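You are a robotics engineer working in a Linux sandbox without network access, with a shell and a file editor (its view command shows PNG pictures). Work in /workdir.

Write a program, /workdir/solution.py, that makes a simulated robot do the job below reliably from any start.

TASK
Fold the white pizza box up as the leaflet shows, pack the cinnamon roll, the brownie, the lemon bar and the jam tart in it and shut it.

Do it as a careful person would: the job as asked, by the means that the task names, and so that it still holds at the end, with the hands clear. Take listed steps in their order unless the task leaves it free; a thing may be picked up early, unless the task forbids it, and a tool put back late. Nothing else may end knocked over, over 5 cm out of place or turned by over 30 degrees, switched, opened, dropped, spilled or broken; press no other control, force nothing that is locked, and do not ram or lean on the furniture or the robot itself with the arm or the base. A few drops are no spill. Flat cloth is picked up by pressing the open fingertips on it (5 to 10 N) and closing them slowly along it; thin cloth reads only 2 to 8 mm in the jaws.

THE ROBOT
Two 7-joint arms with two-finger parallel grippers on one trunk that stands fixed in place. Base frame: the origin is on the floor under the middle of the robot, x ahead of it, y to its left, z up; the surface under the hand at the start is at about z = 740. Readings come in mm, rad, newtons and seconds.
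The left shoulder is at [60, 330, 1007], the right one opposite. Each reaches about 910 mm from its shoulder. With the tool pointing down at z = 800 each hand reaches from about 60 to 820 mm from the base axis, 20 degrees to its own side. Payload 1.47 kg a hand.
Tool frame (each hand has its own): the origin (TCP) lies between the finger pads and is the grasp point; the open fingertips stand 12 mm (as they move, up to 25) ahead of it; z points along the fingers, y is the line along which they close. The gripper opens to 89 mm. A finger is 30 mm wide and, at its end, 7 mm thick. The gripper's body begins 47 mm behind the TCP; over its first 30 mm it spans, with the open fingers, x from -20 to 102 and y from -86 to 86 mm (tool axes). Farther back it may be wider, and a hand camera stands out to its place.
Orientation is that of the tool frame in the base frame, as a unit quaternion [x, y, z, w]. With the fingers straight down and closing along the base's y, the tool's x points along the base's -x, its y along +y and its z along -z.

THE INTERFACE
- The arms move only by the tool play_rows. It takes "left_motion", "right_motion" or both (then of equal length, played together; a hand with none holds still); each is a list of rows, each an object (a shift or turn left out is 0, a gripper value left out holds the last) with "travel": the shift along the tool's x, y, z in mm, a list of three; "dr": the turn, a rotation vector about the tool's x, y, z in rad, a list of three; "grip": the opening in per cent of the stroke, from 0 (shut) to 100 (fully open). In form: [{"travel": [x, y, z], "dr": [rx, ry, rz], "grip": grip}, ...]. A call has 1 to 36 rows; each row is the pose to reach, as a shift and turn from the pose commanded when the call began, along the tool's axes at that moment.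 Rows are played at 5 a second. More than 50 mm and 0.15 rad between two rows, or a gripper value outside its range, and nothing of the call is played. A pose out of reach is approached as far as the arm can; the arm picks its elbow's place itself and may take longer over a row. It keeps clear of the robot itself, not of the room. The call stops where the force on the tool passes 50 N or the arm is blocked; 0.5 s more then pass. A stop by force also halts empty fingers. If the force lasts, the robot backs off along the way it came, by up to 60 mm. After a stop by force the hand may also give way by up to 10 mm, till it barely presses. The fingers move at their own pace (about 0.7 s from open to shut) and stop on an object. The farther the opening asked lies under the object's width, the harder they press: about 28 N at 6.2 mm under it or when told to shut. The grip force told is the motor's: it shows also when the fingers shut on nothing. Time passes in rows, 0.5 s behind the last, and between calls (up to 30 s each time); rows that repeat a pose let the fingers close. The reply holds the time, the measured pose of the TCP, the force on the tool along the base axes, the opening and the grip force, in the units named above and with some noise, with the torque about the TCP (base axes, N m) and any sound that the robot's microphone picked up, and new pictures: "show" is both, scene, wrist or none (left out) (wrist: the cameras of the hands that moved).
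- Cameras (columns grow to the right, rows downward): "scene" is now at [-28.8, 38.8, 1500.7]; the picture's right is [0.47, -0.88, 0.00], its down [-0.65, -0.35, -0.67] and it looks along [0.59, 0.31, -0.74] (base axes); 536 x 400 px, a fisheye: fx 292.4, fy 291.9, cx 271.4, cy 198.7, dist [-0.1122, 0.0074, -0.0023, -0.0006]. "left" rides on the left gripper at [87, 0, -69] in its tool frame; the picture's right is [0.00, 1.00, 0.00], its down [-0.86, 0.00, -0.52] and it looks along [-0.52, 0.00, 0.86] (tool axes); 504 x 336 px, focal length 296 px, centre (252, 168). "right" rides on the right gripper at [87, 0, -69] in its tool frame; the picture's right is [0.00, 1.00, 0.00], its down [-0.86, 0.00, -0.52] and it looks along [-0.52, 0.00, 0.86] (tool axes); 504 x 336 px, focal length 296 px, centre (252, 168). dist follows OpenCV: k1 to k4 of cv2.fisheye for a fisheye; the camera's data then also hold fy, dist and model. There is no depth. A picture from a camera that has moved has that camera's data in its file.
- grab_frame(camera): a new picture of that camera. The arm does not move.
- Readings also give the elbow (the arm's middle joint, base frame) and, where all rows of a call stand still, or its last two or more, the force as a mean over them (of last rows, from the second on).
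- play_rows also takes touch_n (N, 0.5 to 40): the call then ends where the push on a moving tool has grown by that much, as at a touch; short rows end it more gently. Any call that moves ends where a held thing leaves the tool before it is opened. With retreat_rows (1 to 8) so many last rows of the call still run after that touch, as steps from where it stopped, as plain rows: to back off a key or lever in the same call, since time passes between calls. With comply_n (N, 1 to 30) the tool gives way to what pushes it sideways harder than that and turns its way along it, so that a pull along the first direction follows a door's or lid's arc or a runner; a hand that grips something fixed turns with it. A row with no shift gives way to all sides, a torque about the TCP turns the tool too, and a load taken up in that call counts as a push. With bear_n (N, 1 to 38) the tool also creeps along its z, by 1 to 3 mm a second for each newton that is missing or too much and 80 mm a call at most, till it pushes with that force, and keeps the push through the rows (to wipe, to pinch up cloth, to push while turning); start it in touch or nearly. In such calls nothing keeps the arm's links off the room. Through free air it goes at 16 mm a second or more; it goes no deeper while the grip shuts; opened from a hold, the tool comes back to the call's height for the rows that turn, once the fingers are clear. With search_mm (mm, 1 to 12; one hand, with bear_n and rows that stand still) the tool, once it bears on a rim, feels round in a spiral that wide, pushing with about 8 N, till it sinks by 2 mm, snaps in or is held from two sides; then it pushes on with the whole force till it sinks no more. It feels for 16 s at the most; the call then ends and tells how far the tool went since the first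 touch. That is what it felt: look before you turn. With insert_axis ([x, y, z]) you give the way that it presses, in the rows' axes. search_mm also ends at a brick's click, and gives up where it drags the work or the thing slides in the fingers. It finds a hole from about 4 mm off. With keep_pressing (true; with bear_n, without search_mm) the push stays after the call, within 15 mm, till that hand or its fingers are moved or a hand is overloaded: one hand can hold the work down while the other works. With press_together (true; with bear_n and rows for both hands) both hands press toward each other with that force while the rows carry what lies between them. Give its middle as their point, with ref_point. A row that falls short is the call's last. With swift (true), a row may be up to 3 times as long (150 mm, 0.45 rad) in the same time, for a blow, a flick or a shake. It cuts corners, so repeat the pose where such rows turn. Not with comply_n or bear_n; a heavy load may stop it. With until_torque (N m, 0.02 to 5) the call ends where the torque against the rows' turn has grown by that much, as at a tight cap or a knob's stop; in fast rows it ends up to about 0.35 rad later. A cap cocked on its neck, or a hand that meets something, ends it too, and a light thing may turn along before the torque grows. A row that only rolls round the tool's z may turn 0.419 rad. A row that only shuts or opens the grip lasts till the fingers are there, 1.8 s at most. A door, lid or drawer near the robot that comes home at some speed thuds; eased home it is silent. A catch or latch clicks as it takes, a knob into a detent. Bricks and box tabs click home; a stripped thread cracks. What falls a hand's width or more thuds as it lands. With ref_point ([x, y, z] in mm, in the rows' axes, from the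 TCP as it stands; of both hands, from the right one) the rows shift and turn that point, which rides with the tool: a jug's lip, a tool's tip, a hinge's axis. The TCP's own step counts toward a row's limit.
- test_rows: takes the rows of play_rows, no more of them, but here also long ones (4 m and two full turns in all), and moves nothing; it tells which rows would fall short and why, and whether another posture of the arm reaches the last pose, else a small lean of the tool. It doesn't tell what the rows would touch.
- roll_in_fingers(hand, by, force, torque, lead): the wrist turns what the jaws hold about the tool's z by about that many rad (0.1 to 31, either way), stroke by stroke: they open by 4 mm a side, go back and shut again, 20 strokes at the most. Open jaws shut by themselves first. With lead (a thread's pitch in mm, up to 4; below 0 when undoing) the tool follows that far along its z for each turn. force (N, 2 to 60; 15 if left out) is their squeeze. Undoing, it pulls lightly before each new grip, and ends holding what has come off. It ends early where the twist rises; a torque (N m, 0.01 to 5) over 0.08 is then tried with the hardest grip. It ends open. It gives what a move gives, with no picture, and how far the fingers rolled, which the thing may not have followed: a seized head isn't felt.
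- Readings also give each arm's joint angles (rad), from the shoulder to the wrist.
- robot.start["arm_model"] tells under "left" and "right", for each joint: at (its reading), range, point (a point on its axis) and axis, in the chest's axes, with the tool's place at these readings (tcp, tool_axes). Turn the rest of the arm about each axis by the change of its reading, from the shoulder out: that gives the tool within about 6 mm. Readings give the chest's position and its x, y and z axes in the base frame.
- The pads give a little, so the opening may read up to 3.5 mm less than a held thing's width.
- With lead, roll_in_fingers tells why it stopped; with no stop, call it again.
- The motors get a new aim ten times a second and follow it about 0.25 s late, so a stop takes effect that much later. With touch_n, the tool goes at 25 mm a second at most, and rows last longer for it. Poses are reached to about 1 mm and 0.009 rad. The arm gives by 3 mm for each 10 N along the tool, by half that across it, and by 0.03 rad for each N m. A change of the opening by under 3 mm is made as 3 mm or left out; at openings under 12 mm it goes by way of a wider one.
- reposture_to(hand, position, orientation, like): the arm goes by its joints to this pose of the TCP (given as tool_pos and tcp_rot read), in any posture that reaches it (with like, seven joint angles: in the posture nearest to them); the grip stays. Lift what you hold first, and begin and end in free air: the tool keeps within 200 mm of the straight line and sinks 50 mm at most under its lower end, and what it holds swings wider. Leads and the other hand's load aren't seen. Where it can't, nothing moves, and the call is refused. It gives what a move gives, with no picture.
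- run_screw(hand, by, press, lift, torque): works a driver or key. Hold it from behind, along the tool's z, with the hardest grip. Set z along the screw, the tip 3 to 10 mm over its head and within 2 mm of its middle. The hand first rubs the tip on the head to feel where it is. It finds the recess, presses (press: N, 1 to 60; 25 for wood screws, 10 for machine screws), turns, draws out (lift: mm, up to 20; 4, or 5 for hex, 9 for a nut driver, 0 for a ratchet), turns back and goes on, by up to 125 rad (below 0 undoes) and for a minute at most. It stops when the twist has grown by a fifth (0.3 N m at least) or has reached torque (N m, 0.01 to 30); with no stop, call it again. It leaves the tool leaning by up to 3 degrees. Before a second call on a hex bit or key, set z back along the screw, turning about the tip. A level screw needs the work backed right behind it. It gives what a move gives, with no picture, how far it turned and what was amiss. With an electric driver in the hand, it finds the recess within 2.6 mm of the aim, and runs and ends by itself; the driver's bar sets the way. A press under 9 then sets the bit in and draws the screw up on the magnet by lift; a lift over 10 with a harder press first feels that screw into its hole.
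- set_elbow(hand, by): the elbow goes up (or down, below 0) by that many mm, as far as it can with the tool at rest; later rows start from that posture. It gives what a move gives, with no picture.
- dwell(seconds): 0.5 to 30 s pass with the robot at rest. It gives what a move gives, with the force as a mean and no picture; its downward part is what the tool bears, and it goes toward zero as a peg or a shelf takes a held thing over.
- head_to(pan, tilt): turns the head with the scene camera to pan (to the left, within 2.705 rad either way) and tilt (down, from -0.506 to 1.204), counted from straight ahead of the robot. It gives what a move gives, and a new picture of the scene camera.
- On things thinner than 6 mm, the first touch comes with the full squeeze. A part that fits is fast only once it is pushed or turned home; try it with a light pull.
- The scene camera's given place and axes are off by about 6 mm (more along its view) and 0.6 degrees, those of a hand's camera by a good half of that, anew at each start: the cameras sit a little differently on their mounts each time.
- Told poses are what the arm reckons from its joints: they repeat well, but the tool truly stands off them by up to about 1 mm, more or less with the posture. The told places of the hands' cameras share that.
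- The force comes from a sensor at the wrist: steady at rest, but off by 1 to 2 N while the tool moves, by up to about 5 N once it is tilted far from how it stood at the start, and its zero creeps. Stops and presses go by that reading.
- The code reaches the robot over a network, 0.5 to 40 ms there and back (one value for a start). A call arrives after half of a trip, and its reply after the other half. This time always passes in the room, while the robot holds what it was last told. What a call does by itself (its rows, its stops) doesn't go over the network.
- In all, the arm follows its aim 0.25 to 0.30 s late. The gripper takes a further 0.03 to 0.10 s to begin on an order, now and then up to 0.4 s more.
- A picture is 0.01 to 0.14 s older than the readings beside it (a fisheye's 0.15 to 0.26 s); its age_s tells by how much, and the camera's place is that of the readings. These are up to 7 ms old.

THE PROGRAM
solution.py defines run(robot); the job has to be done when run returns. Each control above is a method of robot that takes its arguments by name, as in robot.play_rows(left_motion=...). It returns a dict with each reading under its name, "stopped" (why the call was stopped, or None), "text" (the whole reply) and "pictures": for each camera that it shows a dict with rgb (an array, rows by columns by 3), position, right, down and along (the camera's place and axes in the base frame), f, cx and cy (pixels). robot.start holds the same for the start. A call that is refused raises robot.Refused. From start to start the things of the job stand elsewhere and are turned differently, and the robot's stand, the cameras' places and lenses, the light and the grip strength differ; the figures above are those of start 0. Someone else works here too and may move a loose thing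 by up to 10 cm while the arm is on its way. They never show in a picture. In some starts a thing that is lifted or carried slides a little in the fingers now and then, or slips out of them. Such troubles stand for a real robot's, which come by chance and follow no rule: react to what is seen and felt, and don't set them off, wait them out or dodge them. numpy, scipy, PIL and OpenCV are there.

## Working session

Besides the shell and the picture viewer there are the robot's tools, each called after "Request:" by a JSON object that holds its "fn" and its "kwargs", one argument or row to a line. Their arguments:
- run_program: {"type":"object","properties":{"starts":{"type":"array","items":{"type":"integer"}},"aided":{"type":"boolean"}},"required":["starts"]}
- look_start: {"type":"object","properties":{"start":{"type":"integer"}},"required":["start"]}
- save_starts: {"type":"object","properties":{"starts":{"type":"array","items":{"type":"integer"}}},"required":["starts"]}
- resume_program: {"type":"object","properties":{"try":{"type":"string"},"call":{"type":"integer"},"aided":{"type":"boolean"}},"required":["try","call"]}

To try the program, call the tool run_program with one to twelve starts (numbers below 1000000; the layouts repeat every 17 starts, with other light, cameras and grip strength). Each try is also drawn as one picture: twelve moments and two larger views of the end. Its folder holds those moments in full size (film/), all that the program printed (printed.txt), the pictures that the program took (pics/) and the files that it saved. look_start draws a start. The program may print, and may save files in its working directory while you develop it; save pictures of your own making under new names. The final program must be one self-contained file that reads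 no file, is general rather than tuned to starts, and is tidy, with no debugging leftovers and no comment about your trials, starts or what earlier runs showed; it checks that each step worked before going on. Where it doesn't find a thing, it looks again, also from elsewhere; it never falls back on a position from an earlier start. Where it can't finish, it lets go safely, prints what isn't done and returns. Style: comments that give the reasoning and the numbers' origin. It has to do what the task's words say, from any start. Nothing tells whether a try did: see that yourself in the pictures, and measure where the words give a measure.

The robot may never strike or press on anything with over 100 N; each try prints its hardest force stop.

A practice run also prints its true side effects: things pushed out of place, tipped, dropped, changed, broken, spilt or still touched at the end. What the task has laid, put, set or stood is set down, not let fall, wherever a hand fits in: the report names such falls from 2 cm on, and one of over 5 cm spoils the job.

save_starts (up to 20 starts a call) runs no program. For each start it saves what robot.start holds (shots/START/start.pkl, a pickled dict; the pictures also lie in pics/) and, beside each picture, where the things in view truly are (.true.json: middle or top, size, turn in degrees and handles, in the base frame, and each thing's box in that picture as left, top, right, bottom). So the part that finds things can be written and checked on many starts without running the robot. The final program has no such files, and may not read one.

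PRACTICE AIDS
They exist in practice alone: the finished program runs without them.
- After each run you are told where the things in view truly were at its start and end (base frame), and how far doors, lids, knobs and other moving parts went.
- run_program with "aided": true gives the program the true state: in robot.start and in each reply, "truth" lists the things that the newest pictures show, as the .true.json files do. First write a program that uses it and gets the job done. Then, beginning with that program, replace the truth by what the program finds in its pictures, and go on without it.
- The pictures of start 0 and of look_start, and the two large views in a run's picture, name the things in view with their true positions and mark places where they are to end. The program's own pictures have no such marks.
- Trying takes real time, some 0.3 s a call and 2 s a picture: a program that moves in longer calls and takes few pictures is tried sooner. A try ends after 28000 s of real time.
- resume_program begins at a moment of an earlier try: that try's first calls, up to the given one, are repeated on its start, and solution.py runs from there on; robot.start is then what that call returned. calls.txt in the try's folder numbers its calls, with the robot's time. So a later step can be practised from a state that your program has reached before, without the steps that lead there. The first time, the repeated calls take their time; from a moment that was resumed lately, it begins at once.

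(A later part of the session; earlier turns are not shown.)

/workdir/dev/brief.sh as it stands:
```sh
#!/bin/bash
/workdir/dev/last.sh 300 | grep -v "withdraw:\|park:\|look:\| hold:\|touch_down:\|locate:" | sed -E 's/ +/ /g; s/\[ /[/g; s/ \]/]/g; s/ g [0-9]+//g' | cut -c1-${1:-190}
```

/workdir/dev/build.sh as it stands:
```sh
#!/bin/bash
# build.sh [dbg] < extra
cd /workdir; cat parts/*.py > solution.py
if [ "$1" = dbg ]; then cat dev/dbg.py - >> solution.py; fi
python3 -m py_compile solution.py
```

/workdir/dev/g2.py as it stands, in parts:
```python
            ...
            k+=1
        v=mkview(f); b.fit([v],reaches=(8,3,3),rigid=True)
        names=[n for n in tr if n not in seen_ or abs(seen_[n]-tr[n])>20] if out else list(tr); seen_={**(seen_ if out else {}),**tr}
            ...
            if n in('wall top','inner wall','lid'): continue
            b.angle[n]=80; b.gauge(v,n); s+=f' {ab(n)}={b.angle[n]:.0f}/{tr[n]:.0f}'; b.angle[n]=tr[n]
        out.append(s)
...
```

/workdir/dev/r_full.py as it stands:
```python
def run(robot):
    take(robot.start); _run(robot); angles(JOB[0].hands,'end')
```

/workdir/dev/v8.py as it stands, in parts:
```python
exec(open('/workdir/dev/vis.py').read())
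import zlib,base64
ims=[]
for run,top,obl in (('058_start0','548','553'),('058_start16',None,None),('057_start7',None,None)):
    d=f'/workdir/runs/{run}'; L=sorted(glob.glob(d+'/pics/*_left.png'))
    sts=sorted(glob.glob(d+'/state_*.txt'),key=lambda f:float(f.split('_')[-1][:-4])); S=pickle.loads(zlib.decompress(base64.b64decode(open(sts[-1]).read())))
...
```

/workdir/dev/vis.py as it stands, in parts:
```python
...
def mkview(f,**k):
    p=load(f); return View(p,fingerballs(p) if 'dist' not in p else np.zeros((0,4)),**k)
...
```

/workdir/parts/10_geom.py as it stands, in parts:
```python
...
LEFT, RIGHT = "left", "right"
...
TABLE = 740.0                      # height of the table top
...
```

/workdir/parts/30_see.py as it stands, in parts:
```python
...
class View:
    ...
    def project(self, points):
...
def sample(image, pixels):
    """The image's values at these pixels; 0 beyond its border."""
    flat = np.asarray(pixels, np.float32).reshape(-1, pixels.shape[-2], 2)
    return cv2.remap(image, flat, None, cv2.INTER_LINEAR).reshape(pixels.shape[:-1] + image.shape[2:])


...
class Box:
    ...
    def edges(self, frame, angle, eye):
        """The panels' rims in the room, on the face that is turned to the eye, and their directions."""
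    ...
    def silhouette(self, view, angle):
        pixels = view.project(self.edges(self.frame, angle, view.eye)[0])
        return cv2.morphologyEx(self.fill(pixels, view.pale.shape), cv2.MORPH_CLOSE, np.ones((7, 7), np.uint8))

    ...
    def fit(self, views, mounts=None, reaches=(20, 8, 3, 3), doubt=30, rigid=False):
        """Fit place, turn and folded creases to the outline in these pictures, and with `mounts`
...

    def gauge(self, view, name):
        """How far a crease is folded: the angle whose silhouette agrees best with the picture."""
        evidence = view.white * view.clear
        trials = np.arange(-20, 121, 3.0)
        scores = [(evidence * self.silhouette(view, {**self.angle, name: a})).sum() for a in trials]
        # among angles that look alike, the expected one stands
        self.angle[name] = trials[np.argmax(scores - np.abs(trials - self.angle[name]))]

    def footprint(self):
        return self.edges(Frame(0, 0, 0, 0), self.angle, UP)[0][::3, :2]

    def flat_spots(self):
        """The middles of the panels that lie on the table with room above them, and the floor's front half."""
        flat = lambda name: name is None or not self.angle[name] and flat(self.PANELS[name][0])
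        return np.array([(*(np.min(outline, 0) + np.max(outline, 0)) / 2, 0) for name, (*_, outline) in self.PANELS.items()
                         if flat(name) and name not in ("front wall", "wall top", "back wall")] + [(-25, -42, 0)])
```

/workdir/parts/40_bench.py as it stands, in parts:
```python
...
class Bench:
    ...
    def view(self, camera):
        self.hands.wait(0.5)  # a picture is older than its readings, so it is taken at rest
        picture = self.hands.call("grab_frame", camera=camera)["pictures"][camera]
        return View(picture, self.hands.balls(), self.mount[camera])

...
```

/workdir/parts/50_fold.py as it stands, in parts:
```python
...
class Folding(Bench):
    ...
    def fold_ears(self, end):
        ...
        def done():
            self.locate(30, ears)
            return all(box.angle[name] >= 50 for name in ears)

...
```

View /workdir/dev/a.png

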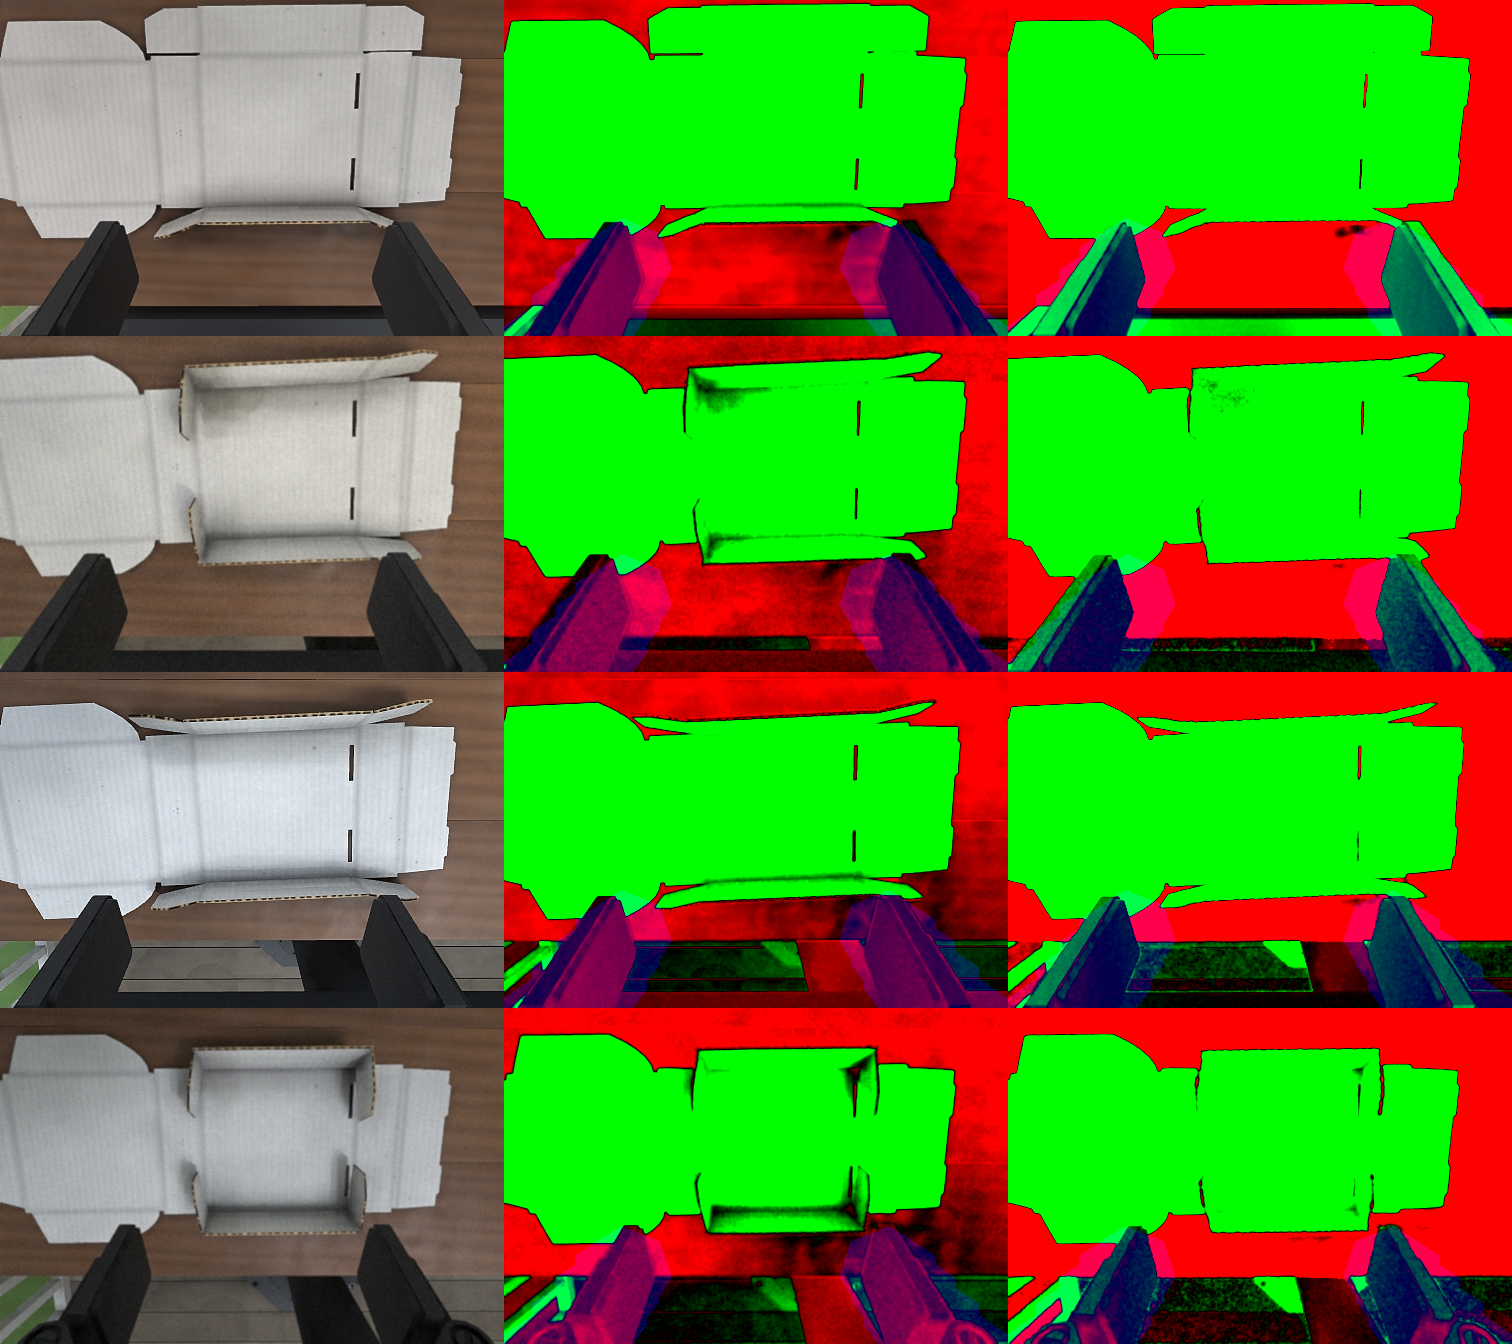

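```bash
cd /workdir && python3 - <<'E'
def sub(f,a,b):
    s=open(f).read(); assert s.count(a)==1,(f,a,s.count(a)); open(f,'w').write(s.replace(a,b))
S='parts/30_see.py'
s=open(S).read(); i=s.index('    def gauge('); j=s.index('    def footprint')
s=s[:i]+'''    def gauge(self, view, name):
        """How far a crease is folded: the angle that agrees best with the picture. Over the table a panel
        shows in the silhouette; over other card only its cut edge does, as a thin dark line."""
        evidence = np.minimum(view.white, view.pale / 0.08 - 1) * view.clear
        lines = cv2.morphologyEx(view.rgb[..., 2], cv2.MORPH_BLACKHAT, np.ones((9, 9))) * view.clear
        own = self.owner == list(self.PANELS).index(name)

        def score(a):
            angle = {**self.angle, name: a}
            rim = self.edges(self.frame, angle, view.eye)[0]
            # among angles that look alike, the expected one stands
            return ((evidence * self.silhouette(view, angle)).sum() - abs(a - self.angle[name])
                    + 50 * sample(lines, view.project(rim))[own & (rim[:, 2] > TABLE + 25)].sum())

        self.angle[name] = max(np.arange(-20, 121, 3.0), key=score)

'''+s[j:]
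open(S,'w').write(s)
E
python3 dev/g2.py 059; python3 dev/g2.py 058
```

```text
_start1 8 8  ns=88/86 nfe=-14/-13 nbe=-14/-13 | fs=85/84 ffe=-8/-8 fbe=-8/-8 | nbe=79/82 fbe=79/82 | nfe=88/88 ffe=88/89 | |
_start2 14 14  ns=85/89 nfe=109/-23 nbe=-20/-23 | fs=85/86 ffe=-14/-12 fbe=-11/-12 | nbe=85/84 fbe=82/83 | nfe=82/89 ffe=79/89 | fw=40/20 | fw=91/89 | nw=19/11 | nw=82/89 | fw=91/91 | f=73/71 | bw=34/36
_start3 16 16  ns=85/85 nfe=-11/-9 nbe=-8/-9 | fs=76/84 ffe=-17/-8 fbe=-14/-8 | nbe=67/85 fbe=19/82 | nfe=109/88 ffe=22/89 | fw=43/20 | fw=88/89 | nw=13/12 | nw=91/92 | fw=82/90 | f=73/71 | bw=40/39 | bw=76/87
_start4 13 13  ns=82/86 nfe=-17/-12 nbe=-17/-12 | fs=85/86 ffe=-11/-11 fbe=-11/-11 | nbe=73/82 fbe=70/82 | nfe=91/88 ffe=91/88 | fw=19/20 | fw=91/89 | nw=16/0 | |
_start5 16 16  ns=88/86 nfe=-11/-12 nbe=-5/-12 | fs=85/85 ffe=-11/-9 fbe=-8/-9 | nbe=82/84 fbe=82/83 | nfe=88/89 ffe=91/91 | fw=19/20 | fw=91/89 | | nw=10/15 | | nw=94/92 | fw=91/91 | f=73/72 | bw=37/40
_start6 11 12  ns=88/86 nfe=-11/-12 nbe=-8/-12 | fs=85/84 ffe=-2/-4 fbe=91/-4 | nbe=79/82 fbe=79/82 | nfe=109/90 ffe=109/88 | fw=103/18 | fw=43/89 | | nw=58/0 |
_start8 9 9  ns=88/86 nfe=-14/-12 nbe=-5/-12 | fs=85/84 ffe=-8/-8 fbe=-8/-8 | nbe=82/83 fbe=82/83 | nfe=88/88 ffe=91/90 | |
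_start9 12 12  ns=85/86 nfe=-14/-12 nbe=-14/-12 | fs=85/84 ffe=-8/-6 fbe=-5/-6 | nbe=82/84 fbe=82/83 | nfe=85/87 ffe=85/89 | fw=19/18 | fw=88/89 | | nw=7/0 | |
_start0 18 18  ns=82/86 | fs=82/84 | nbe=85/82 fbe=85/84 | nfe=82/89 ffe=82/88 | fw=22/21 | fw=91/89 | | | nw=91/94 | fw=88/89 | f=70/70 | bw=40/40
_start1 7 7  ns=85/86 | fs=85/84 | nbe=-14/-12 fbe=-8/-8 | |
start16 17 17  ns=82/85 | fs=82/84 | nbe=82/82 fbe=82/82 | nfe=82/88 ffe=79/86 | fw=31/19 | fw=88/89 | | nw=91/94 | fw=103/91 | f=70/70 | bw=37/40
_start4 13 13  ns=82/86 | fs=85/85 | nbe=73/81 fbe=73/84 | nfe=91/89 ffe=91/89 | fw=19/19 | fw=88/89 | nw=22/0 | |
```

```bash
cd /workdir && python3 - <<'E'
s=open('dev/g2.py').read()
s=s.replace("    out=[]\n","    import zlib,base64\n    mount=pickle.loads(zlib.decompress(base64.b64decode(open(glob.glob(d+'/state_*')[0]).read())))['mount'][LEFT]\n    out=[]\n")
s=s.replace("v=mkview(f); b.fit([v],reaches=(8,3,3),rigid=True)","v=mkview(f,mount=mount); b.fit([v],reaches=(8,3,3))")
s=s.replace("b.angle[n]=80; b.gauge(v,n); s+=f' {ab(n)}={b.angle[n]:.0f}/{tr[n]:.0f}'; b.angle[n]=tr[n]","keep=b.angle[n]; b.angle[n]=80 if tr[n]>45 or 'wall' not in n else tr[n]; b.gauge(v,n); s+=f' {ab(n)}={b.angle[n]:.0f}/{tr[n]:.0f}'; b.angle[n]=keep")
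s=s.replace("    out=[]\n","    out=[]\n    if len(pics)!=len(groups): groups=dict(list(groups.items())[len(groups)-len(pics):])\n")
open('dev/g2.py','w').write(s)
E
python3 dev/g2.py 059; python3 dev/g2.py 058
```

```text
_start1 8 8  ns=88/86 nfe=-14/-13 nbe=-17/-13 | fs=85/84 ffe=-8/-8 fbe=-8/-8 | nbe=79/82 fbe=79/82 | nfe=88/88 ffe=103/89 | |
_start2 14 14  ns=88/89 nfe=103/-23 nbe=-20/-23 | fs=85/86 ffe=-14/-12 fbe=-11/-12 | nbe=82/84 fbe=82/83 | nfe=88/89 ffe=88/89 | fw=22/20 | fw=88/89 | nw=13/11 | nw=88/89 | fw=91/91 | f=73/71 | bw=34/36
_start3 16 16  ns=85/85 nfe=-11/-9 nbe=-5/-9 | fs=85/84 ffe=-8/-8 fbe=-8/-8 | nbe=82/85 fbe=79/82 | nfe=88/88 ffe=91/89 | fw=22/20 | fw=88/89 | nw=16/12 | nw=91/92 | fw=91/90 | f=73/71 | bw=37/39 | bw=85/87
_start4 13 13  ns=88/86 nfe=-14/-12 nbe=-14/-12 | fs=85/86 ffe=-11/-11 fbe=-11/-11 | nbe=79/82 fbe=79/82 | nfe=88/88 ffe=88/88 | fw=22/20 | fw=88/89 | nw=1/0 | |
_start5 16 16  ns=88/86 nfe=-14/-12 nbe=-14/-12 | fs=85/85 ffe=-11/-9 fbe=-11/-9 | nbe=82/84 fbe=79/83 | nfe=88/89 ffe=91/91 | fw=22/20 | fw=88/89 | | nw=13/15 | | nw=94/92 | fw=91/91 | f=73/72 | bw=37/40
_start6 11 11  ns=88/86 nfe=-11/-12 nbe=-5/-12 | fs=82/84 ffe=-5/-4 fbe=-5/-4 | nbe=79/82 fbe=79/82 | nfe=91/90 ffe=88/88 | fw=19/18 | fw=88/89 | | nw=1/0 | |
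_start8 9 9  ns=88/86 nfe=-14/-12 nbe=-5/-12 | fs=85/84 ffe=-8/-8 fbe=-8/-8 | nbe=79/83 fbe=79/83 | nfe=88/88 ffe=91/90 | |
_start9 12 12  ns=85/86 nfe=-14/-12 nbe=-14/-12 | fs=85/84 ffe=-8/-6 fbe=-5/-6 | nbe=82/84 fbe=82/83 | nfe=85/87 ffe=88/89 | fw=22/18 | fw=88/89 | | nw=1/0 | |
_start0 18 18  ns=85/86 | fs=85/84 | nbe=79/82 fbe=82/84 | nfe=88/89 ffe=88/88 | fw=22/21 | fw=88/89 | | | nw=94/94 | fw=88/89 | f=73/70 | bw=40/40
_start1 7 7  ns=88/86 | fs=85/84 | nbe=-14/-12 fbe=-8/-8 | |
start16 17 17  ns=85/85 | fs=85/84 | nbe=79/82 fbe=79/82 | nfe=88/88 ffe=88/86 | fw=22/19 | fw=88/89 | | nw=97/94 | fw=103/91 | f=70/70 | bw=40/40
_start4 13 13  ns=85/86 | fs=85/85 | nbe=79/81 fbe=82/84 | nfe=88/89 ffe=88/89 | fw=22/19 | fw=88/89 | nw=-2/0 | |
```

```bash
cd /workdir && sed -i 's/self.locate(30, ears)/self.locate(60 * sv, ears)/' parts/50_fold.py && cat > dev/sum.sh <<'E'
#!/bin/bash
# sum.sh RUN_PREFIX : the things worth reading in each try's log
for d in /workdir/runs/$1_start*; do echo "== $(basename $d)"; grep -v "^---\|locate q=0.[789]\|locate q=0.6[5-9]\|locate q=1\|survey q=0.[7-9]\|survey q=1\|calibrate q=0.[89]\|calibrate q=1\|hold q=0.[3-9]\|left the tool\|heard: click\|  tray \|  grip " $d/log.txt | sed -E 's/ +/ /g; s/\[ /[/g; s/ \]/]/g; s/ g [0-9]+//g' | cut -c1-${2:-170}; grep "^---" $d/log.txt | sed 's/ t=.*//' | uniq -c | awk '$1>1'; grep -h "Error\|Traceback" $d/printed.txt; awk -v RS='\n' '/^---/{t=$NF; sub("t=","",t); if(p) printf "%d ", t-p; else printf "%d ",t; p=t} END{print ""}' $d/log.txt; done
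E
dev/build.sh dbg < dev/r_full.py
```

```text
(no output)
```

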